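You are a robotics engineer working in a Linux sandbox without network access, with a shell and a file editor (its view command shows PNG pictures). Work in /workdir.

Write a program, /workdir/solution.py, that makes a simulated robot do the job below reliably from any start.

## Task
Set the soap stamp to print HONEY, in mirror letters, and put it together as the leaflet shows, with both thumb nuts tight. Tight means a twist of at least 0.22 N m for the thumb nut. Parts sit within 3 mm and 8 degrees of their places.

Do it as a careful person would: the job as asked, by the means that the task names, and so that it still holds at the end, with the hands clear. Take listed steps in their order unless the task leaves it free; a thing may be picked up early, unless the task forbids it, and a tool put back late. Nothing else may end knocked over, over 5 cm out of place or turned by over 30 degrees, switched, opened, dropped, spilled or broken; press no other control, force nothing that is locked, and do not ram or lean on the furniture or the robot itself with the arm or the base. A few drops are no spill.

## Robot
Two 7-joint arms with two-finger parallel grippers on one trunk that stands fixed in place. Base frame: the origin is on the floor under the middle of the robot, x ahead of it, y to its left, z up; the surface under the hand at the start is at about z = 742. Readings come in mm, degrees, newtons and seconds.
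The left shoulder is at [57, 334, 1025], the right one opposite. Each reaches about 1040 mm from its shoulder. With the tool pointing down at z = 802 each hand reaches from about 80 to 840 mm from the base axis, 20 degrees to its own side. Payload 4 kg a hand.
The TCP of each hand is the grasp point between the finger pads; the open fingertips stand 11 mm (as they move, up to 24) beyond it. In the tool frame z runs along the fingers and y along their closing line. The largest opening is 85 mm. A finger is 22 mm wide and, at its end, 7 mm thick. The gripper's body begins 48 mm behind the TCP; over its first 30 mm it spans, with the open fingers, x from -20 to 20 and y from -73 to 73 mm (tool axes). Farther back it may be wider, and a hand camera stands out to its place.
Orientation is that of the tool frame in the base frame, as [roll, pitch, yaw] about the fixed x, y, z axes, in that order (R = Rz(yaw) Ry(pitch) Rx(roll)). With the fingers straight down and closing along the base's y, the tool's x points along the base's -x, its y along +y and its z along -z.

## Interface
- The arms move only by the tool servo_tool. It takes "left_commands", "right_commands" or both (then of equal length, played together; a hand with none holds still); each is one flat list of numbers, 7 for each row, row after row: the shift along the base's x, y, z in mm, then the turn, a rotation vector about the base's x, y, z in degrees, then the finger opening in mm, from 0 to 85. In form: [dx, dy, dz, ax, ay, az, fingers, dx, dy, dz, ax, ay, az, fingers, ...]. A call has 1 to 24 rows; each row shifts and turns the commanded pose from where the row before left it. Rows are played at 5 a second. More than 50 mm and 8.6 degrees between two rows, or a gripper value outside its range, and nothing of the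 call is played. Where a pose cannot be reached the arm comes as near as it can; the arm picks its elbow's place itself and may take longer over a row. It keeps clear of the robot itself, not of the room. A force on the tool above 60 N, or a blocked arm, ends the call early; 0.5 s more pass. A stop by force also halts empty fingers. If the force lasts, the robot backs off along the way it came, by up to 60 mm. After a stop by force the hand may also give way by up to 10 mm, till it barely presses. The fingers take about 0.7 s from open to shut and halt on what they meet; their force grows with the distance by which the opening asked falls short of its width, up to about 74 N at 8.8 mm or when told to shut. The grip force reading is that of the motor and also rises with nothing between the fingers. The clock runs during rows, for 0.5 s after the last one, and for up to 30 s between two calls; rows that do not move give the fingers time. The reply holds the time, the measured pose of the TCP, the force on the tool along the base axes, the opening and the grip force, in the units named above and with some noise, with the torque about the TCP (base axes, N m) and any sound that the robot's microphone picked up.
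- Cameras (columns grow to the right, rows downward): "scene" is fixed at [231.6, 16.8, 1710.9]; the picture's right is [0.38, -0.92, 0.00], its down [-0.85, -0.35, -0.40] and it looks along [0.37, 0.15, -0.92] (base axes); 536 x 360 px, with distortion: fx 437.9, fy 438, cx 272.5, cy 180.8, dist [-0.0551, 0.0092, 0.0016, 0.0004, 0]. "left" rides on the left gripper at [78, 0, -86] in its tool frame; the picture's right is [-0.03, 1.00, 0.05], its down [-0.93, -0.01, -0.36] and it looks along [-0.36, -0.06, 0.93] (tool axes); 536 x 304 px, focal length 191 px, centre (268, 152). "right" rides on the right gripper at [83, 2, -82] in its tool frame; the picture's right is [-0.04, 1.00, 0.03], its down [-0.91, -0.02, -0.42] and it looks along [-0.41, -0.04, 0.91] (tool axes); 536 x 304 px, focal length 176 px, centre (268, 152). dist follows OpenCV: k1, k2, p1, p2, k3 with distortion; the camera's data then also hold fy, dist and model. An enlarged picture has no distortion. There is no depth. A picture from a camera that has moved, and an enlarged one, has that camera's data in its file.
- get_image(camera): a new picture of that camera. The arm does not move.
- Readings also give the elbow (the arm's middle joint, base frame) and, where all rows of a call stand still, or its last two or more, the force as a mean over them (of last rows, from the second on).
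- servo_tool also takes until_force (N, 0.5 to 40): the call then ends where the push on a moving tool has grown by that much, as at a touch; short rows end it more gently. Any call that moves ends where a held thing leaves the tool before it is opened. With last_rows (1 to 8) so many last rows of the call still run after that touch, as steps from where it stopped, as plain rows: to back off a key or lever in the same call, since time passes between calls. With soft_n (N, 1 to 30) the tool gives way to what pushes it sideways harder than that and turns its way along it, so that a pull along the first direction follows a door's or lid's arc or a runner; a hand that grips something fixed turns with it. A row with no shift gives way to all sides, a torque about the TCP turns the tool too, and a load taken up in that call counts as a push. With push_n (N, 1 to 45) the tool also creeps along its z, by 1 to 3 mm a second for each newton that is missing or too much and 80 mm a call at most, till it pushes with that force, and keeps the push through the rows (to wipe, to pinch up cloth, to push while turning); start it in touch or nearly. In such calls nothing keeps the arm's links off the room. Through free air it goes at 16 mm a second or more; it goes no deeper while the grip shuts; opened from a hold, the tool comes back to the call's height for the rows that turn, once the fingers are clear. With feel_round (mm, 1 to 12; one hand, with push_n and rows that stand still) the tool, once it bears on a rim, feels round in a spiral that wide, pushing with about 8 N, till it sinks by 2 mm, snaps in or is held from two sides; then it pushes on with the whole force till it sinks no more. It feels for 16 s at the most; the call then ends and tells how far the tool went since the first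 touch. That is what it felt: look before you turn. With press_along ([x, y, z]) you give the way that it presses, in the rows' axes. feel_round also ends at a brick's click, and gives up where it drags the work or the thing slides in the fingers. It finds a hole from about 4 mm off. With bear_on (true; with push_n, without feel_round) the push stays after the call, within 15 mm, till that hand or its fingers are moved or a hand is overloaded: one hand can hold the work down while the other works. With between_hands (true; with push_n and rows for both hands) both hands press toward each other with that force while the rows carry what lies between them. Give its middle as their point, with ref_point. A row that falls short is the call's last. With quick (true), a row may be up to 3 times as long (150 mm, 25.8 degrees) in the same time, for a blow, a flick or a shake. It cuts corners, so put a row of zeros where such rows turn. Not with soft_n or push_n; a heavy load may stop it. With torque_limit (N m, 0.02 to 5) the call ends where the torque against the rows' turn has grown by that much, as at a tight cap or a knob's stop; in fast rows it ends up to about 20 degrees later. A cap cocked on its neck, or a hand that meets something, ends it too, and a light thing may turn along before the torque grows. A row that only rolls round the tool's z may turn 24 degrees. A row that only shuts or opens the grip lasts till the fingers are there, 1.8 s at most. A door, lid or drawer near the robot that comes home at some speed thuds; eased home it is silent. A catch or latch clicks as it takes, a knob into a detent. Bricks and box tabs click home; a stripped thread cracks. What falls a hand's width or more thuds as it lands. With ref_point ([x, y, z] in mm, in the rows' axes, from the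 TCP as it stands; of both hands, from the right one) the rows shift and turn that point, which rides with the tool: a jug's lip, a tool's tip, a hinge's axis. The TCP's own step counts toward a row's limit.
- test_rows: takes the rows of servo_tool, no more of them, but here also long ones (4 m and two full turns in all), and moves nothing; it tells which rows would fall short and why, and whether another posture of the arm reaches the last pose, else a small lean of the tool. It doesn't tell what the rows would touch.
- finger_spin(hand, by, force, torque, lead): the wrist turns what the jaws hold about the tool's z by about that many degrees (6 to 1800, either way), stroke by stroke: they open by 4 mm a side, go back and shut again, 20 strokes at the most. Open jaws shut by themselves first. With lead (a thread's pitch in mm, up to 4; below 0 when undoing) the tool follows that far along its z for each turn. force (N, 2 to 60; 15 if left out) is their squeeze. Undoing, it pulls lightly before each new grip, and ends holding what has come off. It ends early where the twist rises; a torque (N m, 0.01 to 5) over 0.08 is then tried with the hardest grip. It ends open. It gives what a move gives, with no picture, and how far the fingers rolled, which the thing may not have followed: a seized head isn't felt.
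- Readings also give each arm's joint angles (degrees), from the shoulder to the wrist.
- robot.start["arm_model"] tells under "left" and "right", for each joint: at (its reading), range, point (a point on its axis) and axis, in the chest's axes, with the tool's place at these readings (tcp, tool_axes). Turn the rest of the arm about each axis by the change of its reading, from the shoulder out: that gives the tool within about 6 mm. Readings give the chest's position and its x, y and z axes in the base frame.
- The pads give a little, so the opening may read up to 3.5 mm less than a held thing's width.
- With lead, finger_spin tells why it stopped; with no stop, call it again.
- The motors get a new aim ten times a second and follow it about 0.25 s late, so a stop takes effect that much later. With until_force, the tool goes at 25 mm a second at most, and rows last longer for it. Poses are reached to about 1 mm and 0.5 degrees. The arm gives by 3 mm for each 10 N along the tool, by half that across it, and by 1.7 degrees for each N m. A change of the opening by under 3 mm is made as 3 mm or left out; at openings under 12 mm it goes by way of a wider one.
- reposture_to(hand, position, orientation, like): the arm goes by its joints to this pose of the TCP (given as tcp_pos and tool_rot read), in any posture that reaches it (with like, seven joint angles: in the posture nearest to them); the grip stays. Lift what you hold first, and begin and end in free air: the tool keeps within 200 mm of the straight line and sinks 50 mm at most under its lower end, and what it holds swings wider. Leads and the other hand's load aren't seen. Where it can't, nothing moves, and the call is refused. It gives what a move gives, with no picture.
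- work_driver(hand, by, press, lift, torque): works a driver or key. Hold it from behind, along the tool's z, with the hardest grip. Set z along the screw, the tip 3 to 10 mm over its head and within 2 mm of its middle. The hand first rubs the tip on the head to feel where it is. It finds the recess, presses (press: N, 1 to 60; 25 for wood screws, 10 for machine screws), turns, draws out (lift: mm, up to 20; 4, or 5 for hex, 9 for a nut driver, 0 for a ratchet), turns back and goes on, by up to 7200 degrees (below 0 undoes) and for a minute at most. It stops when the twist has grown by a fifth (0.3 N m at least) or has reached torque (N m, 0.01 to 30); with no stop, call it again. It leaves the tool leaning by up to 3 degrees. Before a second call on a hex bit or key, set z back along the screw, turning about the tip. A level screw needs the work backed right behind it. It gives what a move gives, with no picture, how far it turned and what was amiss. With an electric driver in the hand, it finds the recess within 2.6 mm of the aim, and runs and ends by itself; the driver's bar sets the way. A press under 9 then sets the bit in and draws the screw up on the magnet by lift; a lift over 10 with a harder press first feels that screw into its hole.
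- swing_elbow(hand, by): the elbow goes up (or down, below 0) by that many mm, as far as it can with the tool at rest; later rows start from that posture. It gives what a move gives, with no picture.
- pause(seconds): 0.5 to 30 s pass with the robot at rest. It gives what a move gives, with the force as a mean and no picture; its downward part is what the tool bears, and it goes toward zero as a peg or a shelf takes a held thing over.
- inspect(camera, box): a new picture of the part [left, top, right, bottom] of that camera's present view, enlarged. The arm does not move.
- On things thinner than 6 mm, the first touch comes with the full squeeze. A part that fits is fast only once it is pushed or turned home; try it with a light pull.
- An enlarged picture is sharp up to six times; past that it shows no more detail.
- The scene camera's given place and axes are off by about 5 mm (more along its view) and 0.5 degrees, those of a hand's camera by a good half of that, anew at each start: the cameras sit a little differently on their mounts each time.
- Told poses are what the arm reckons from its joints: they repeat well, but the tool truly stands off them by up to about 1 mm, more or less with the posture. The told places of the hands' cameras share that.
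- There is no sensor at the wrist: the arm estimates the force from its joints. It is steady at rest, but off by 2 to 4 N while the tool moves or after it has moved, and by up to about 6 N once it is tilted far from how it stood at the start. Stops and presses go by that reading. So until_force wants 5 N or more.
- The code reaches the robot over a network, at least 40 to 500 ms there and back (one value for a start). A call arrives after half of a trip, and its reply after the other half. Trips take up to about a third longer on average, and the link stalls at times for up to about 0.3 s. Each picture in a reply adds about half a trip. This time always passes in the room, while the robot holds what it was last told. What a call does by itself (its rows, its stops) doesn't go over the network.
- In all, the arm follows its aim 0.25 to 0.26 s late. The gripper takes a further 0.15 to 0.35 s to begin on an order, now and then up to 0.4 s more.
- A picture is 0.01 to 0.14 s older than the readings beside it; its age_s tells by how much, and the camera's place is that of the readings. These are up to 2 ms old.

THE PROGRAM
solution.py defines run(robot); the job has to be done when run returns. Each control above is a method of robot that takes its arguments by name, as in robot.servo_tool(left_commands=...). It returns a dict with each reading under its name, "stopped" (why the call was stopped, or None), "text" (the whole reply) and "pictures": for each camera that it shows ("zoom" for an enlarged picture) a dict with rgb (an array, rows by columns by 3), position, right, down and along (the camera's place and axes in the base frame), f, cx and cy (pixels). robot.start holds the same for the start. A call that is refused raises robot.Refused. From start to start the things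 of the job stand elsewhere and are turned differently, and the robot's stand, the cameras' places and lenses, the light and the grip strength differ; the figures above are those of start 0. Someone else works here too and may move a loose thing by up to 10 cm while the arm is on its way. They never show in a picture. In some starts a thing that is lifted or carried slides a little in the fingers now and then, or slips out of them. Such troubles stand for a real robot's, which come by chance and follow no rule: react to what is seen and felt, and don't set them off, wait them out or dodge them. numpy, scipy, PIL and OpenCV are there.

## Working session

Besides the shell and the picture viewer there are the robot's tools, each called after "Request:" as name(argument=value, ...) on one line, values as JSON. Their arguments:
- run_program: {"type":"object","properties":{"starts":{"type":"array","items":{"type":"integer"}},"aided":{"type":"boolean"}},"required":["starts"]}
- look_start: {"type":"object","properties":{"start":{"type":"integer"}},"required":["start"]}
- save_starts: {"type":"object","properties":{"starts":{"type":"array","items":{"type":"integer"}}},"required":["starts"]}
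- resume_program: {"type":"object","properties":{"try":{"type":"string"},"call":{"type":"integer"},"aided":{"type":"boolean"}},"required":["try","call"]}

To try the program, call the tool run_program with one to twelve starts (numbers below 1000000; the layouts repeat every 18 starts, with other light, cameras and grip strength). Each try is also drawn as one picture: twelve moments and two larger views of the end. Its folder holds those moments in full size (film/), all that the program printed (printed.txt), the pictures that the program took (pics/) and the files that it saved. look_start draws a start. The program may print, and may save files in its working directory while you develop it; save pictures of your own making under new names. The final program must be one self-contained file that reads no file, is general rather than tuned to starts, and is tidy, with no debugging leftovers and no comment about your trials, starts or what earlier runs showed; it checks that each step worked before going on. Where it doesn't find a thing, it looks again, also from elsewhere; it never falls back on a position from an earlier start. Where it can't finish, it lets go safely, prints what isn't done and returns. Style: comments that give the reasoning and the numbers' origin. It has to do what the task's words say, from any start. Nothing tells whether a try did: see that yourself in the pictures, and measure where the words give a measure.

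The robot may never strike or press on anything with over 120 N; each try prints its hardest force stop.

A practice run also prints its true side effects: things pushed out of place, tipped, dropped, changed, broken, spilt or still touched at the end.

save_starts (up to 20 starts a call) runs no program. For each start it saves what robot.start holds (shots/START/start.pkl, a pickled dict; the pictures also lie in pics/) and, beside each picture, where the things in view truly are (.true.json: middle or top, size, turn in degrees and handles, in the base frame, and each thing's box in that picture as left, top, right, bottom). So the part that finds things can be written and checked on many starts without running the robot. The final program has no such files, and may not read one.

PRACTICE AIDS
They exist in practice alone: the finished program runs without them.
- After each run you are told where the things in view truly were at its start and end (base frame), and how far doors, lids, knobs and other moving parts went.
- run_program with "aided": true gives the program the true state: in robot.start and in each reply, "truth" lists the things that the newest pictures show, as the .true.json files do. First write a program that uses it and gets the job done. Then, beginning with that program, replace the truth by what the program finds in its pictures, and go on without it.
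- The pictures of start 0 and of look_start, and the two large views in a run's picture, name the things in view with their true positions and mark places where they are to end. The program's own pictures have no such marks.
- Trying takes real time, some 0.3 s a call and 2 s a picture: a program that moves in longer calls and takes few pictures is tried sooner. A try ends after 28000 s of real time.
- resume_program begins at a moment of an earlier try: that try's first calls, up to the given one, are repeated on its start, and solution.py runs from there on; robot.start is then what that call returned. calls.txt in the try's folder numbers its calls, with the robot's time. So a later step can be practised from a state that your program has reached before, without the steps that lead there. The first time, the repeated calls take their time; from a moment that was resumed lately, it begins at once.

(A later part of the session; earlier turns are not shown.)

```bash
cd /workdir && cat src/40_finding.py src/70_bench.py
```

```text
# ---------------------------------------------------------------------------
# Finding the things on the table
# ---------------------------------------------------------------------------

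# ups: which of the shape's directions may point up when it lies at rest.
# period: the turn about its own z after which it looks the same.
Kind = collections.namedtuple("Kind", "name period ups")
KINDS = {
    CLAMP: Kind("window clamp", 180, [Z]),
    BLOCK: Kind("letter block", 180, [Z, X, Y, -Z]),
    SPACER: Kind("spacer", 15, [Z, X]),
    GUIDE: Kind("bar guide", 360, [Z, Y, -Y, X, -Z - 0.2 * X]),
    NUT: Kind("thumb nut", 30, [Z, -Z, X + 0.268 * Y, Z + 0.7 * X]),
}
SURE = 0.42  # true matches mostly have a likeness of 0.45 to 0.75, false ones under 0.3
CHART_X, CHART_Y = np.arange(270, 970, 2), np.arange(-600, 680, 2)  # all of the table that a hand can get at


def named(part):
    return f"{KINDS[part.shape].name} {part.letter or ''}".strip()


@functools.cache
def glyph(letter, turn):
    """The letter's picture at 4 pixels a mm."""
    xs, ys = around(5.5, 0.25), around(7, 0.25)
    apart = from_strokes(letter, grid(xs, ys)).reshape(len(xs), len(ys))
    return np.float32(np.rot90(ramp(apart, 1.7, 0.9), turn // 90))


def read_letter(block, views, others):
    """The block with its letter named and its y axis up that letter; unchanged if no picture shows it clearly."""
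    xs, ys = around(6.75, 0.25), around(8.25, 0.25)
    points = carry(block.placing(), grid(xs, ys, [34.7]))
    choices = [(letter, turn) for letter in STROKES for turn in ((0,) if letter in "HON" else (0, 180))]
    total, weight = np.zeros(len(choices)), 0.01
    for view in views:
        facing = unit(view.eye() - points.mean(0)) @ block.T[:3, 2]
        if facing > 0.3 and view.shows(points, others).mean() > 0.9:
            face = sample(view.image, view.project(points).reshape(len(xs), len(ys), 2))[..., 0] / GRADES
            total += [facing ** 3 * cv2.matchTemplate(face, glyph(*c), cv2.TM_CCOEFF_NORMED).max() for c in choices]
            weight += facing ** 3
    second, best = np.sort(total / weight)[-2:]
    if best < 0.65 or best - second < 0.12:  # H and N, the most alike, score about 0.2 apart
        return block
    letter, turn = choices[total.argmax()]
    block = block.moved(block.T @ turned(Z * turn))
    block.letter = letter
    return block


def resting(shape, size, up, yaw, spot):
    """The shape with its direction `up` pointing up, its middle over the spot and its lowest corner level with it."""
    thing = Thing(shape, turned(Z * yaw) @ inv(frame((0, 0, 0), X if abs(unit(up) @ Z) > 0.5 else Z, up)), size)
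    return thing.moved(pose(spot - np.r_[thing.middle()[:2], thing.corners()[:, 2].min()]) @ thing.T)


def facing(thing, direction, period=180):
    """The thing turned by whole periods, so that its y axis points as nearly as can be in that direction."""
    return max((thing.moved(thing.T @ turned(Z * turn)) for turn in range(0, 360, period)),
               key=lambda other: other.T[:3, 1] @ direction)


def levelled(thing):
    """A fit tilts by up to 4 degrees where a part in fact lies flat."""
    up = max(np.r_[thing.T[:3, :3].T, -thing.T[:3, :3].T], key=lambda axis: axis[2])
    return nudged(thing, np.r_[0, 0, 0, np.degrees(np.cross(up, Z)), 0]) if angle(up, Z) < 5 else thing


def measure_palette(views, table):
    """The tints of the table (most of what is seen) and of the blue boards (the coldest few percent)."""
    points = grid(CHART_X[40:240:4], CHART_Y[::4], [table])
    seen = [sample(view.image, view.project(points)[None])[0, view.shows(points)] for view in views]
    warmth, redness = tints(np.vstack(seen) / GRADES)
    return [float(np.percentile(*pick)) for pick in ((warmth, 60), (redness, 60), (warmth, 3))]


def draw_charts(views, height, known=()):
    """Plans of the table at that height, 2 mm a cell: one for each colour, less the known parts, and one of bare wood."""
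    points = grid(CHART_X, CHART_Y, [height])
    total, weight = np.zeros((COLOURS, len(points))), np.full(len(points), 0.02)
    for view in views:
        shown = view.shows(points)
        column, row = np.int32(view.project(points[shown]) / 2).T
        steep = unit(view.eye() - points[shown])[:, 2] ** 8  # steep views count most
        colours = view.cues(2)[:COLOURS, row, column] % UNSEEN * view.beside(points[shown], known)
        total[:, shown] += steep * colours / 100
        weight[shown] += steep
    charts = (total / weight).reshape(COLOURS, len(CHART_X), -1)
    wood = (charts[NOT_WOOD] < 0.45) & (weight.reshape(len(CHART_X), -1) > 0.06)
    patches = ndimage.label(ndimage.binary_opening(wood, iterations=2))[0]
    top = np.argwhere(patches == 1 + np.bincount(patches.ravel())[1:].argmax())
    top = cv2.fillConvexPoly(np.zeros(wood.shape), cv2.convexHull(np.int32(top[:, ::-1])), 1)
    return charts * cv2.erode(top, np.ones((15, 15))), wood * top


def peaks(chart, apart, least):
    """Cells of the chart's highest spots, highest first."""
    chart = chart.copy()
    while chart.max() > least:
        i, j = np.unravel_index(chart.argmax(), chart.shape)
        yield i, j
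        chart[np.hypot(CHART_X[:, None] - CHART_X[i], CHART_Y - CHART_Y[j]) < apart] = 0


def nearest_views(views, point, count):
    return sorted(views, key=lambda v: -v.shows(point + ring(0, 20, 0, 6)).mean() / norm(v.eye() - point) ** 2)[:count]


def best_fit(guesses, views, others, **freedom):
    """Fits each guess and returns the best, with its score set. It also counts how many edges a fit accounts for."""
    fitted = [fit(guess, views, others, **freedom) for guess in guesses]
    for thing in fitted:
        thing.score = likeness(thing, views, others, 1 + thing.shape.radius / 150)[0]
    return max(fitted, key=lambda thing: thing.score ** 2 * sum(len(view.outline(thing)[0]) for view in views))


def taken(spot, others):
    return any(other.hides(spot[None], spot + 400 * Z)[0] for other in others)


def find_large(shape, charts, views, others, sizes, levels):
    """The best match for a large thing, sought where its footprint fits the chart of its colour."""
    chart = charts[shape.colours[0]]
    if shape.colours[0] != GREY:  # a board goes on under what lies on it, and the leaflet between its pictures
        chart = ndimage.grey_closing(chart, 35)
    yaws, fits = np.zeros((2, *chart.shape))
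    for yaw in range(-90, 90, 3):
        corners = carry(turned(Z * yaw), shape.corners)[:, 1::-1] * np.mean(sizes) / 2
        half = int(abs(corners).max()) + 9
        inside = cv2.fillConvexPoly(np.zeros((2 * half + 1,) * 2), cv2.convexHull(np.int32(corners + half + 0.5)), 1)
        rim = cv2.dilate(inside, cv2.getStructuringElement(cv2.MORPH_ELLIPSE, (15, 15))) - inside
        kernel = inside / inside.sum() - 0.7 * rim / rim.sum()
        match = cv2.filter2D(chart, -1, kernel, borderType=cv2.BORDER_REPLICATE)
        yaws[match > fits], fits = yaw, np.maximum(fits, match)
    step = 1 + shape.radius / 70
    shifts = grid(*[around(shape.radius / 4, step)] * 2, np.subtract(levels, levels[0]))
    best = Thing(shape, pose())
    for i, j in itertools.islice(peaks(fits, 110, 0.01), 12):
        spot, yaw = np.array([CHART_X[i], CHART_Y[j], levels[0]]), yaws[i, j]
        if taken(spot, [other for other in others if shape.colours[0] in (other.shape.colours[0], NOT_WOOD)]):
            continue
        near = nearest_views(views, spot, max(6, int(shape.radius / 23)))
        guesses = [Thing(shape, pose(spot, Z * (yaw + turn)), size) for turn in (-3, 0, 3, 90) for size in sizes]
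        thing = best_fit(search(guesses, near, others, 1.4 * step, shifts)[:3], near, others,
                         reaches=(6, 4, 3, 2, 1.5, 1), size=0.03 * (len(sizes) > 1))
        best = max(best, thing, key=lambda t: t.score)
        if best.score > (SURE if shape.radius < 150 else 0.25):  # nothing else is as large as those
            break
    return best


def spots_of(shape, charts, height):
    """Where the charts show a patch of the shape's colours."""
    chart = ndimage.gaussian_filter(charts[np.unique(shape.colours)].sum(0), shape.radius / 8)
    return [np.array([CHART_X[i], CHART_Y[j], height]) for i, j in peaks(chart, 8 + 0.7 * shape.radius, 0.35)]


def postures(shape, size, ups, spot):
    return [resting(shape, size, up, yaw, spot) for up in ups
            for yaw in range(0, 360 if up[:2].any() else KINDS[shape].period, 15)]


def identify(guesses, views, others):
    """The best fit of the guesses. A letter that reads clearly bears a block out, however deep it stands in a slot."""
    near = nearest_views(views, guesses[0].middle(), 4)
    part = levelled(best_fit(guesses, near, others, tilt=5))
    read = read_letter(part, views, others) if part.shape is BLOCK else part
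    read.score += 0.15 * (read is not part)
    return read


def second_opinion(part, views, others):
    """The part, or the same one lying another way if the views clearly speak for that."""
    guesses = postures(part.shape, part.size, KINDS[part.shape].ups, np.r_[part.middle()[:2], part.bottom()])
    guesses = search(guesses, views, others, 1.5, grid(around(6, 1.5), around(6, 1.5), [0]))
    rival = best_fit(guesses[:3], views, others, rise=0)
    return rival if rival.score > part.score + 0.12 else part


def match_lying(shape, size, spot, views, others):
    """The best match for a part that lies flat about that spot of the table, or on a board there."""
    step, reach = 1 + shape.radius / 25, 4 + 0.4 * shape.radius
    levels = [0, 8, 16] if any(other.gap(spot + 10 * Z) < 20 for other in others) else [0, 8]
    shifts = grid(around(reach, step), around(reach, step), np.multiply(levels, size))
    guesses = postures(shape, size, KINDS[shape].ups, spot)
    return identify(search(guesses, nearest_views(views, spot, 3), [], step, shifts)[:4], views, others)


def match_leaning(shape, size, spot, views, others):
    """The best match for a part that has its middle about the spot and is turned any way at all."""
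    step, reach = 1.5 + shape.radius / 20, 4 + 0.3 * shape.radius
    ups = [up for up in grid(*[around(2, 1)] * 3) if abs(up).max() == 2 and heading(up) % 360 < KINDS[shape].period]
    guesses = [guess.moved(pose(spot - guess.middle()) @ guess.T) for guess in postures(shape, size, ups, spot)]
    near = nearest_views(views, spot, 3)
    guesses = search(guesses, near, [], step, grid(around(reach, step), around(reach, step), around(10, step)))
    for turn, count in ((8, 12), (4, 4)):
        step *= 0.75
        guesses = [nudged(guess, np.r_[0, 0, 0, change, 0]) for guess in guesses[:count]
                   for change in grid(*[around(turn, turn)] * 3)]
        guesses = search(guesses, near, others, step, grid(*[around(2 * step, step)] * 3))
    return identify(guesses[:4], views, others)


def find_parts(wanted, needed, expected, views, fixed, size, table):
    """The loose parts; wanted counts them by shape.

    They are sought where they are expected, then lying flat anywhere, and
    those of the shape that is needed next also leaning on something.
    """
    def missing(shape):
        return wanted[shape] > sum(part.shape is shape for part in found)

    def known():
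        return [thing for thing in fixed + found if thing.shape.radius < 50 or thing.shape is LEAFLET]

    def accept(least):
        for part in sorted(matches, key=lambda t: -t.score):
            rivals = [] if part.shape is CLAMP else known()
            if part.score > least and missing(part.shape) and all(other.gap(part.middle()) > 3 for other in rivals):
                found.append(part)

    found, matches = [], []
    for part in expected:
        nearby = search([part], nearest_views(views, part.middle(), 4), fixed, 1.5,
                        grid(around(4.5, 1.5), around(4.5, 1.5), around(9, 1.5)))
        matches.append(identify([part] + nearby, views, fixed))
    accept(SURE)
    for shape in filter(missing, wanted):
        charts, others = draw_charts(views, table + 16, known())[0], fixed + found
        if shape is CLAMP:
            matches.append(find_large(CLAMP, charts, views, others, [size], table + np.array([0, 8, 20]) * size))
        else:
            matches += [match_lying(shape, size, spot, views, others) for spot in spots_of(shape, charts, table)]
        accept(SURE)
    for height in table + np.array([16, 36, 56]):
        if missing(needed):
            for spot in spots_of(needed, draw_charts(views, height, known())[0], height)[:4]:
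                if missing(needed):
                    matches.append(match_leaning(needed, size, spot, views, fixed + found))
                    accept(SURE)
    accept(0.15)
    return found


# ---------------------------------------------------------------------------
# What is known of the table, and moving safely over it
# ---------------------------------------------------------------------------

# Where each hand looks from (x, y, lean to the left). A picture spans 250 mm in y, so every spot shows in two to four.
STATIONS = {"left": [(510, 370, 18), (690, 370, 18), (690, 340, 0), (690, 225, 0), (690, 110, 0),
                     (510, 95, 0), (510, 215, 0), (510, 335, 0)],
            "right": [(510, -420, 0), (690, -390, 0), (690, -275, 0), (690, -160, 0), (690, -45, 0),
                      (510, -70, 0), (510, -190, 0), (510, -305, 0)]}
STOCK = collections.Counter({CLAMP: 1, GUIDE: 2, NUT: 2, BLOCK: 7, SPACER: 2})  # the easiest to recognise come first


class Bench:
    def __init__(self, robot):
        self.arms = [Arm(robot, "left"), Arm(robot, "right")]
        self.table = 742  # as the task tells it, good to 1 cm; measured under the base before anything is touched
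        self.base, self.origin = None, None  # the stamp's base, and where it first stood
        self.wood = None
        self.fixtures, self.loose = [], []
        self.mounted = []  # the parts in their seats, posed in the base's frame

    def stamp(self, base):
        return [base] + [part.moved(base.T @ part.T) for part in self.mounted] if base else []

    def things(self, but=None):
        return [thing for thing in self.stamp(self.base) + self.fixtures + self.loose if thing is not but]

    def seated(self, seat):
        part = Thing(seat.shape, self.base.at(pose([seat.x, 0, seat.z], Z * seat.yaw)), self.base.size)
        part.letter = seat.letter
        return part

    def room_on_way(self, arm, route):
        """The room (up to 10 mm) that the hand and its load keep while the joints go evenly through these angles."""
        things, room = self.things(), []
        for leg in itertools.pairwise([arm.joints, *route]):
            for T in map(arm.forward, np.linspace(*leg, 25)):
                load = carry(T @ arm.held.placing(), arm.held.shape.skin[:, 0]) if arm.held else T[None, :3, 3]
                room += [clearance(T, [arm.opening], things, self.table), *(thing.gap(load).min() for thing in things)]
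        return min(room)

    def hover(self, arm, T, height):
        """Takes the tool to that height over T, with the other arm out of the way."""
        for other in self.arms:
            if other is not arm:
                self.park(other)
        self.fly(arm, raised(T, height), height)

    def fly(self, arm, T, descent=0):
        """Goes to T by the joints: directly if there is room, else by way of an upright, drawn-in posture."""
        joints = arm.posture(T, raised(T, -descent))[0]
        middle = (arm.joints + joints) / 2
        detours = [[], *([np.r_[middle[0], bow, middle[2], 92, 0, 88 - bow, middle[6]]] for bow in (33, 15))]
        if self.room_on_way(arm, [joints]) < 8:
            detours.sort(key=lambda stops: 2 * len(stops) - self.room_on_way(arm, [*stops, joints]))
        for stops in detours:
            with contextlib.suppress(Refusal):
                for stop in stops:
                    arm.swing(arm.forward(stop), stop)
                arm.swing(T, joints)
                return
        raise Setback(f"the {arm.name} arm finds no way to where it is needed")

    def park(self, arm):
        T = fingers_down([460, arm.side * min(500, arm.wall - 170), self.table + 270], arm.side * -120)
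        if norm(step_between(arm.T, T)) > 20:
            self.fly(arm, T)

    def photograph(self, arm, shift):
        views = []
        for x, y, lean in STATIONS[arm.name]:
            far = x > 600  # there the tool leans forward, to spare the arm's reach
            T = fingers_down([x + 20 * far + shift[0], y + shift[1], self.table + 230], arm.side * -90)
            self.fly(arm, stepped(T, [0, 0, 0, lean, -15 * far, 0]))
            arm.rest()
            views.append(arm.picture(np.array([67, 0]), 3, 3))
        self.park(arm)
        return views

    def survey(self, shift, seat):
        """Looks over the whole table with both hands' cameras and finds everything anew; seat is the next to fill."""
        for arm in self.arms:
            self.park(arm)
            arm.grip(85)
        pad_views = [] if self.base else [arm.find_own_camera() for arm in self.arms]
        views = []
        for arm in self.arms:
            own = self.photograph(arm, shift)
            arm.palette = measure_palette(own, self.table)
            views += own
        self.take_stock(views, pad_views, seat)

    def take_stock(self, views, pad_views, seat):
        charts, self.wood = draw_charts(views, self.table + 16)

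        def find(shape, sizes, levels=(0,)):
            return find_large(shape, charts, views, self.things(), sizes, self.table + np.array(levels))

        expected, self.fixtures, self.loose = self.loose, [], []
        if self.base:
            before, elsewhere = self.base, find_large(BASE, charts, views, [], [self.base.size], [self.table])
            self.base = self.seek_base([before, facing(elsewhere, before.T[:3, 1])], views)
            if norm(self.base.middle() - before.middle()) > 10:  # someone has given it a new place
                self.origin = self.base.T[:3, 3]
        else:
            self.calibrate(find(BASE, 1 + around(0.08, 0.04), around(12, 4)), views, pad_views)
        self.fixtures.append(find(TYPE_BOARD, [self.base.size]))
        self.fixtures.append(facing(find(FITTINGS_BOARD, 0.95 + around(0.15, 0.03)), X, 90))
        charts = draw_charts(views, self.table + 16, self.things())[0]
        self.fixtures.append(find(LEAFLET, 1 + around(0.125, 0.025)))
        if min(thing.score for thing in self.fixtures) < 0.16:  # their edges are faint: they score from 0.23 up
            raise Setback("the leaflet or a board cannot be made out")
        # The wall can look like pale wood, so the hand keeps within 240 mm of the type board, which is all it needs.
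        self.arms[0].wall = self.fixtures[0].corners()[:, 1].max() + 240
        wanted = STOCK - collections.Counter(part.shape for part in self.mounted)
        expected.append(self.seated(seat))
        self.loose = find_parts(wanted, seat.shape, expected, views, self.things(), self.base.size, self.table)

    def calibrate(self, base, views, pad_views):
        """Finds the base's pose and size together with the cameras' mounts, so that all views of it agree."""
        def sights(x):
            result = []
            for arm, own, change in zip(self.arms, pad_views, x[7:].reshape(2, 6)):
                result += pad_sights(own, change)
                result += [(v, v.camera() @ pose(change[:3], change[3:]), nudged(Thing(shape, base.T, base.size), x))
                           for v in views if v.arm is arm for shape in (BASE, BASE_DETAILS)]
            return result

        if base.score < 0.25:
            raise Setback("the stamp base is nowhere to be seen")
        x = adjust(sights, np.array([3, 3, 3, 0, 0, 2, 0.02] + [2, 2, 2, 0.4, 0.4, 0.4] * 2), (1.5, 1, 0.7, 0.5))
        for arm, change in zip(self.arms, x[7:].reshape(2, 6)):
            arm.mount = arm.mount @ pose(change[:3], change[3:])
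        details = fit(nudged(Thing(BASE_DETAILS, base.T, base.size), x), views, reaches=(0.7, 0.5, 0.5), size=0.01)
        self.base = facing(Thing(BASE, details.T, details.size), X)  # so that the word reads from the robot's side
        self.origin, self.table = self.base.T[:3, 3], self.base.T[2, 3]

    def match_stamp(self, base, views):
        """The base at that shift (of up to 8 mm) at which the views best bear it out, with all that is on it."""
        shifts, parts = grid(around(8, 1), around(8, 1), [0]), self.stamp(base)
        scores = likeness(Thing(BASE_DETAILS, base.T, base.size), views, parts[1:], 1.5, shifts)
        scores += sum(likeness(part, views, [p for p in parts if p is not part], 1.5, shifts) for part in parts)
        base = base.moved(pose(shifts[scores.argmax()]) @ base.T)
        base.T[2, 3], base.score = self.table, scores.max()
        return base

    def seek_base(self, guesses, views):
        """The base, found anew near one of the guesses."""
        guesses = [nudged(guess, np.r_[0, 0, 0, Z * turn, 0]) for guess in guesses for turn in around(6, 1)]
        matches = [self.match_stamp(guess, nearest_views(views, guess.middle(), 4)) for guess in guesses]
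        return self.refit(max(matches, key=lambda base: base.score), views)

    def refit(self, base, views):
        """The base after a small correction. Its height is left free in the fit, as the arm's is off by up to 1 mm."""
        def sights(x):
            details = Thing(BASE_DETAILS, nudged(base, x).T, base.size)
            return [(view, view.camera(), details) for view in views]

        others = self.stamp(base)[1:] + self.fixtures + self.loose
        x = adjust(sights, np.array([0.4, 0.4, 0.4, 0, 0, 0.3, 0]), (2, 1.5, 1, 0.7, 0.5, 0.4), others)
        return nudged(base, x * [1, 1, 0, 0, 0, 1, 0])

    def free_spot(self, part):
        """Bare table with room for a leaning hand round it, where both arms reach well."""
        cells = grid(CHART_X, CHART_Y)
        room = 2 * ndimage.distance_transform_edt(np.pad(self.wood, 1))[1:-1, 1:-1].ravel()
        for thing in self.loose + [self.base]:
            if thing is not part:
                room = np.minimum(room, norm(cells - thing.middle()[:2], axis=1) - thing.shape.radius)
        return np.r_[cells[np.argmax(np.minimum(room, 65) - 0.1 * norm(cells - [450, 0], axis=1))], self.table]
```

```bash
cd /workdir && cat src/60_planning.py; cat dev/hooks.py; cat dev/xd.py | tail -60; cat dev/spin.sh; ls runs | tail -30; df -h . | tail -1
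```

```text
# ---------------------------------------------------------------------------
# Choosing the hand and the grip, and any stops on the table that are needed
# to stand a part up, to take it another way or to pass it to the other hand
# ---------------------------------------------------------------------------

PLAY = 8  # the fingers open this much wider than a part, to take it and to let it go
CARRY = 95  # a part is carried this high over the table, which clears the studs by 30 mm

# across: the closing line; spot: what the fingers aim at; depths: how far their tips go past it, best first;
# tilts: about the closing line; offsets: of the fingers along their width; cost: how poor a hold it is.
Hold = collections.namedtuple("Hold", "across width spot depths tilts offsets cost")
ANY_TILT, SLIGHT_TILT = range(-180, 180, 15), (0, -7, 7, -15, 15, -30, 30)
HOLDS = {
    # A finger is wider than a block: set 4.7 mm aside, it stays 2 mm clear of the next block in the row.
    BLOCK: [Hold(Y, 16, (0, 0, 27), (4.8, 3, 1), SLIGHT_TILT, (0, -4.7, 4.7), 0),
            Hold(Y, 22, (0, 0, 16), (3, -1, -3), ANY_TILT, (0,), 0),
            Hold(X, 14, (0, 0, 16), (3, -1), ANY_TILT, (0,), 0.3),
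            Hold(Z, 35, (0, 0, 17.5), (3, -1), range(-180, 180, 30), (0,), 2)],
    SPACER: [Hold(Y, 20, (0, 0, 6.5), (3.5, 1, -2.5), ANY_TILT, (0, -5, 5), 0),
             Hold(Z, 13, (0, 0, 6.5), (4, 0), range(-180, 180, 30), (0, -5, 5), 1)],
    CLAMP: [Hold(Y, 50, (0, 0, 3), (6, 1.5), SLIGHT_TILT, (0, -25, 25), 0)],
    GUIDE: [Hold(Y, 36, (-13, 0, 6), (3, 0, -1.5), ANY_TILT, (0,), 0),
            Hold(X, 48, (-12, 0, 6), (3, -1), ANY_TILT, (0,), 1),
            Hold(Z, 11, (-12, 0, 5.5), (3,), ANY_TILT, (0,), 1)],
    NUT: [Hold(Y - 0.268 * X, 29, (0, 0, 10.5), (2.5, 0, -2.5), ANY_TILT, (0,), 0),
          Hold(Z, 16, (0, 0, 8), (6,), range(-180, 180, 30), (0,), 1)],
}
Grasp = collections.namedtuple("Grasp", "T width cost")  # T: the tool's pose in the part's frame
Transfer = collections.namedtuple("Transfer", "arm part grasp target final")


@functools.cache
def hand_points(opening):
    """Points on the hand, in the tool's frame, and the room that each is to keep."""
    parts = [(pad, 0.4) for pad in fingers(PAD, pose(), opening)] + [(k, 1.5) for k in fingers(KNUCKLE, pose(), opening)]
    clouds = [(carry(part.T, np.r_[part.shape.skin[:, 0], part.shape.edges[::2, 0]]), room)
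              for part, room in parts + [(Thing(PALM, pose()), 4)]]
    return np.vstack([points for points, _ in clouds]), np.concatenate([np.full(len(p), room) for p, room in clouds])


def clearance(T, openings, things, table=-np.inf):
    """The room (up to 10 mm) that the hand at T has to spare from the things and the table."""
    least = 10
    for opening in openings:
        points, room = hand_points(round(opening, 1))
        points = carry(T, points)
        least = min(least, (points[:, 2] - room).min() - table - 0.8)
        for thing in things:
            corners = thing.corners()
            near = ((points > corners.min(0) - 14) & (points < corners.max(0) + 14)).all(1)
            if near.any():
                least = min(least, (thing.gap(points[near]) - room[near]).min())
    return least


@functools.cache
def grasps_of(shape, size):
    grasps = []
    for hold in HOLDS[shape]:
        down = -X if hold.across @ Z else -Z
        straight = frame(np.multiply(hold.spot, size), np.cross(hold.across, down), down)
        width = hold.width * size
        for tilt, flip, offset, depth in itertools.product(hold.tilts, (0, 180), hold.offsets, hold.depths):
            T = straight @ turned(Y * tilt) @ turned(Z * flip) @ pose([offset, 0, depth * size - fingertip(width)])
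            if clearance(T, [width + 2], [Thing(shape, pose(), size)]) > 0.3:
                cost = hold.cost + 0.2 * (hold.depths[0] - depth) + 0.03 * abs(offset)
                grasps.append(Grasp(T, width, cost))
    return grasps


def alike(thing):
    """The thing at all poses in which it is the same."""
    period = 360 if thing.letter in tuple("EYKL") else KINDS[thing.shape].period
    ends = [thing.T] + [thing.at(pose(2 * SPACER.middle, X * 180))] * (thing.shape is SPACER)
    return [thing.moved(T @ turned(Z * turn)) for T in ends for turn in range(0, 360, period)]


def set_aside(part, spot, ups):
    """The part in all ways that it could be put down at the spot."""
    return [part.moved(resting(part.shape, part.size, up, yaw, spot).T) for up in ups for yaw in range(0, 360, 30)]


def plan_transfer(arms, part, goals, obstacles, spot, upright=False):
    """The first of the cheapest series of transfers that brings the part to one of the goals.

    spot is free table for stops on the way; upright demands a vertical tool at the goal.
    """
    grasps = grasps_of(part.shape, part.size)
    starts = alike(part)
    ups = {BLOCK: [Z, X, -X, Y, -Y], SPACER: [Z], CLAMP: [Z], GUIDE: [Z, Y, -Y, X], NUT: [Z, X + 0.268 * Y]}[part.shape]
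    places = starts + goals + set_aside(part, spot, ups)
    ends = len(starts) + len(goals)
    tools = np.array([place.T for place in places])[:, None] @ np.array([grasp.T for grasp in grasps])
    aloft = raised(tools, np.array([[spot[2] + CARRY - place.bottom()] for place in places]))
    tilt = np.degrees(np.arccos(np.clip(-tools[..., 2, 2], -1, 1)))
    allowed = (tilt < 62) & (abs(tools[..., 2, 1]) < 0.55)
    if upright:
        allowed[len(starts):ends] &= tilt[len(starts):ends] < 2

    # cost[place, arm, grasp]. Obstacles take long to check, so that is done only for what is about to be chosen.
    cost = np.full((len(places), len(arms), len(grasps)), np.inf)
    for a, arm in enumerate(arms):
        joints, spare = arm.posture(aloft[allowed], tools[allowed])
        far = norm(tools[allowed][:, :2, 3] - arm.shoulder[:2], axis=1)
        effort = (15 - spare) / 10 + ramp(far, 550, 800) + tilt[allowed] / 40 + abs(joints[:, 6]) / 400
        cost[:, a][allowed] = np.where(spare > 0, effort, np.inf)
    cost += [grasp.cost for grasp in grasps]
    checked = set()
    while True:
        still_to_go = np.full(len(places), np.inf)
        still_to_go[len(starts):ends] = 0
        for _ in range(4):
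            onward = (cost + still_to_go[:, None, None])[len(starts):]
            totals = cost + onward.min(0) + 6  # a transfer more weighs as much as several awkward grips
            still_to_go = np.minimum(still_to_go, totals.min((1, 2)))
        here, series = still_to_go[:len(starts)].argmin(), []
        if still_to_go[here] == np.inf:
            raise Setback(f"no hand can take the {named(part)} to its place")
        while still_to_go[here] > 0:
            a, g = np.unravel_index(totals[here].argmin(), cost.shape[1:])
            there = len(starts) + onward[:, a, g].argmin()
            series.append((here, there, a, g))
            here = there
        unchecked = {(place, g) for *pair, _, g in series for place in pair} - checked
        if not unchecked:
            here, there, a, g = series[0]
            return Transfer(arms[a], places[here], grasps[g], places[there], there < ends)
        for place, g in unchecked:
            room = clearance(tools[place, g], [grasps[g].width - 2, grasps[g].width + PLAY], obstacles, spot[2])
            cost[place, :, g] += ramp(room, 3, 0) if room > 0 else np.inf
        checked |= unchecked




# ---- development hooks (never in the final program)
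import pickle as _pk, time as _tm, traceback as _tb, sys as _sys
np.set_printoptions(precision=2,suppress=True,linewidth=200)
class _Rec:
    def __init__(s,robot):
        s.r=robot;s.start=robot.start;s.Refused=robot.Refused;s.log=[];s.t=0;s.n=0;s.truth=robot.start.get('truth')
    def __getattr__(s,name):
        def f(**k):
            try: r=getattr(s.r,name)(**k)
            except s.Refused as e: _say('REFUSED',name,k,e);raise
            s.n+=1;s.t=r.get('t',s.t);s.last=r
            if name!='inspect': s.log.append((s.n,name,k,dict(r,pictures=None)))
            extra=' | '.join(l for l in r['text'].split('\n') if l and not l.startswith(('t:','left_','right_','chest','stopped','left joints allow','right joints allow')))
            if name not in('inspect','get_image') and (r.get('stopped') or extra): _say('  reply',name,{a:b for a,b in k.items() if 'commands' not in a and a not in('position','orientation','like')},(r.get('stopped') or '').replace('the force on the tool changed by as much as was asked','force').split('; the commanded')[0],'|',extra[:300])
            return r
        return f
_LOGF=open('log.txt','w');_VF=open('views.pkl','wb');_B=[];_NV=[0]
def _say(*a): print('[%d %.0f v%d]'%(_R.n,_R.t,_NV[0]-1),*a,file=_LOGF,flush=True)
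_SN={v:k for k,v in list(globals().items()) if isinstance(v,Shape)}
def _nm(t): return t.letter or _SN[t.shape].lower()
def _ds(t): return '%s %s y%.1f t%.1f s%.2f'%(_nm(t),t.middle().round(1),heading(t.T[:,0]),angle(t.T[:3,2],Z),t.score)
def _pt(t): return t and (_SN[t.shape],t.T,t.size,t.letter,t.score)
def _wrap(owner,name,after=None,before=None):
    g=globals();f=g[name] if owner is None else getattr(owner,name)
    def w(*a,**k):
        b=before(*a,**k) if before else None
        r=f(*a,**k)
        if after: after(b if before else r,*a,**k)
        return r
    if owner is None: g[name]=w
    else: setattr(owner,name,w)
def _view(r,v,arm,rgb,focal,centre):
    b=_B[0];_NV[0]+=1
    _pk.dump(dict(n=_R.n,arm=arm.name,T=arm.T,width=arm.width,mount=arm.mount,palette=arm.palette,held=_pt(arm.held),things=[_pt(t) for t in b.things()],mounted=len(b.mounted),table=b.table,
      rgb=cv2.imencode('.jpg',np.clip(rgb[...,::-1],0,255).astype(np.uint8),[cv2.IMWRITE_JPEG_QUALITY,98,cv2.IMWRITE_JPEG_SAMPLING_FACTOR,cv2.IMWRITE_JPEG_SAMPLING_FACTOR_444])[1],focal=focal,centre=centre,
      where=[f.name for f in _tb.extract_stack() if f.name not in('w','_view','picture','look','run','<module>')][-3:]),_VF);_VF.flush()
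_wrap(View,'__init__',_view)
_wrap(Bench,'__init__',lambda r,b,*a:_B.append(b))
_wrap(Bench,'take_stock',lambda r,b,*a:_say('STOCK table %.1f size %.3f wall %.0f\n   '%(b.table,b.base.size,b.arms[0].wall),'\n    '.join(_ds(t) for t in [b.base]+b.fixtures+b.loose)))
_wrap(None,'plan_transfer',lambda r,*a,**k:_say('PLAN',r.arm.name,_ds(r.part),'->',_ds(r.target),'w%.1f'%r.grasp.width,'tilt %.0f/%.0f'%tuple(angle((t.T@r.grasp.T)[:3,2],-Z) for t in (r.part,r.target)),'tip',carry(r.grasp.T,Z*fingertip(r.grasp.width)).round(1),'final' if r.final else ''))
_wrap(Arm,'hold',lambda r,a,p,g,*_:_say('  HOLD w%.1f/%.1f'%(a.width,g.width),'off',(a.held.middle()-p.moved(inv(g.T)).middle()).round(1),'r%.1f'%step_between(inv(g.T),a.held.T)[4]))
_wrap(None,'follow_slide',lambda r,p,*a:(norm(step_between(p.T,r.T))>.01) and _say('  SLIDE',(r.middle()-p.middle())[[0,2]].round(1),'r%.1f'%step_between(p.T,r.T)[4]))
_wrap(Bench,'refit',lambda r,j,b,*a:_sys._getframe(2).f_code.co_name!='seek_base' and _say('  BASE d',step_between(b.T,r.T)[[0,1,5]].round(1)))
_wrap(Job,'examine',lambda T,j,a,p,*_:_say('  SEEN',_ds(p),'d',step_between(T,p.T)[[0,1,5]].round(1)),lambda j,a,p,*_:p.T)
_wrap(Job,'sits',lambda r,j,p,s:norm(p.middle()-j.seated(s).middle())<12 and _say('  SITS',r,(p.middle()-j.seated(s).middle()).round(1)))
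_wrap(Arm,'lower',lambda r,a,T,f:(f!=8 or r>1) and _say('  LOWER %d short %.1f'%(f,r-{12:4,6:3}.get(f,0)),step_between(T,a.T)[:2].round(1),'F',a.force))
def _lk(r,t,*a):
    w=_sys._getframe(2).f_code.co_name
    if (w=='examine' and r[0]<.36) or (w=='sight_base' and r[0]<.25) or w=='take_stock': _say('  LOW',w,_nm(t),r)
_wrap(None,'likeness',_lk)
_wrap(Bench,'seek_base',lambda r,j,*a:_say('  SEEK d',step_between(j.base.T,r.T)[[0,1,5]].round(1),'%.2f max %.1f'%(r.score,norm(r.corners()-j.base.corners(),axis=1).max())))
_wrap(None,'match_leaning',lambda r,s,z,p,*a:_say('  LEANING',p,_ds(r)))
_wrap(Bench,'room_on_way',lambda r,b,a,w:(r<8 or len(w)>1) and _say('  WAY',len(w),'%.1f'%r))
_wrap(Job,'tighten',lambda r,j,n,s:_say('NUT %.1f'%(n.T[2,3]-j.table-51*n.size)))
_wrap(Arm,'play',lambda b,a,s,**k:'push_n' in k and _say('  NIP',step_between(b[0],a.T).round(1),'w',b[1],a.width,'F',a.force,'Tz',_R.last[a.name+'_torque'][2],'grip',_R.last[a.name+'_grasp_force']),lambda a,*_,**k:(a.T,a.width))
_wrap(None,'second_opinion',lambda r,p,*a:r is not p and _say('  RIVAL',_ds(p),'->',_ds(r)))
import resource as _rs
_print=print
def print(*a,**k):
    _print(*a,**k)
    if 'file' not in k: _say('PRINT',*a)
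_run=run
def run(robot):
    global _R
    _R=_Rec(robot);t0=_tm.time()
    try: _run(_R)
    except BaseException: _say(_tb.format_exc());raise
    finally:
        _say('END real %.0f cpu %.0f mem %.0f'%(_tm.time()-t0,_tm.process_time(),_rs.getrusage(0).ru_maxrss/1024))
        _pk.dump((dict(robot.start,pictures={c:dict(p,rgb=None) for c,p in robot.start['pictures'].items()}),_R.log),open('rec.pkl','wb'))
import numpy as np
def run(robot):
    st=robot.start
    h=min(('left','right'),key=lambda h:st[h+'_tcp_pos'][2]);P=np.array(st[h+'_tcp_pos']);F=open('log.txt','w')
    def tr(tag,r):
        t=robot.get_image(camera=h)['truth']
        n=min((x for x in t if 'nut' in x['name']),key=lambda x:np.linalg.norm(np.array(x['centre'][:2])-P[:2]),default=None)
        b=[x for x in t if 'base' in x['name']]
        print(tag,'p',np.round(r[h+'_tcp_pos']-P,1),'yaw',r[h+'_tool_rot'][2],'w',r[h+'_gripper_width'],'Fz',r[h+'_wrist_force'][2],'Tz',r[h+'_torque'][2],'| nut',n and (n['centre'][2],n['yaw']),'base',b and b[0]['yaw'],r.get('fingers rolled'),r.get('strokes'),(r['stopped'] or '')[:60],file=F,flush=True)
    def play(rows,**k): return robot.servo_tool(**{h+'_commands':[float(v) for r in rows for v in r]},**k)
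    def turn(d,n,o,dz=0): return [[0,0,dz/n,0,0,d/n,o]]*n
    def nip(by,back=0,push=15):
        play(turn(back,3,36));r=play(turn(0,3,0));q=r[h+'_torque'][2]
        r=play(turn(0,4,0)+turn(-by,max(3,int(abs(by)/1.5)) if abs(by)<20 else 12,0),push_n=push)
        tr('nip %d (Tz0 %.2f)'%(by,q),r);r=play(turn(0,3,36))
    tr('start',st)
    tr('spin',robot.finger_spin(hand=h,by=720,force=20,torque=.08,lead=1.25))
    nip(6,15);nip(6);nip(6);nip(6);nip(6,0,25)
    tr('spin on tight',robot.finger_spin(hand=h,by=40,force=20,torque=.08,lead=1.25))
    tr('spin on tight',robot.finger_spin(hand=h,by=40,force=20,torque=.08))
    nip(-60);
    tr('spin',robot.finger_spin(hand=h,by=120,force=20,torque=.08,lead=1.25))
    nip(20,15)
    play(turn(0,5,42,50))
for r in "$@"; do echo "== $r"; grep "finger_spin\|NUT\|NIP\|PRINT\|END" runs/$r/log.txt | sed "s/reply finger_spin {'hand': //; s/'force'.*'torque'//; s/, 'lead': 1.25}//; s/the twist at the wrist rose to the torque asked for/TORQ/; s/fingers rolled//" | cut -c1-260; done
014_start1
014_start13
014_start2
015_start1
015_start11
015_start17
015_start3
015_start4
015_start8
015_start9
016_start23
016_start24
016_start25
016_start26
016_start28
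016_start30
016_start32
016_start51
017_start25
018_start25
019_start25
020_start21
020_start22
020_start27
020_start29
020_start31
020_start35
020_start36
020_start37
021_start21
/dev/vda        252G  4.0G   78G   5% /
```

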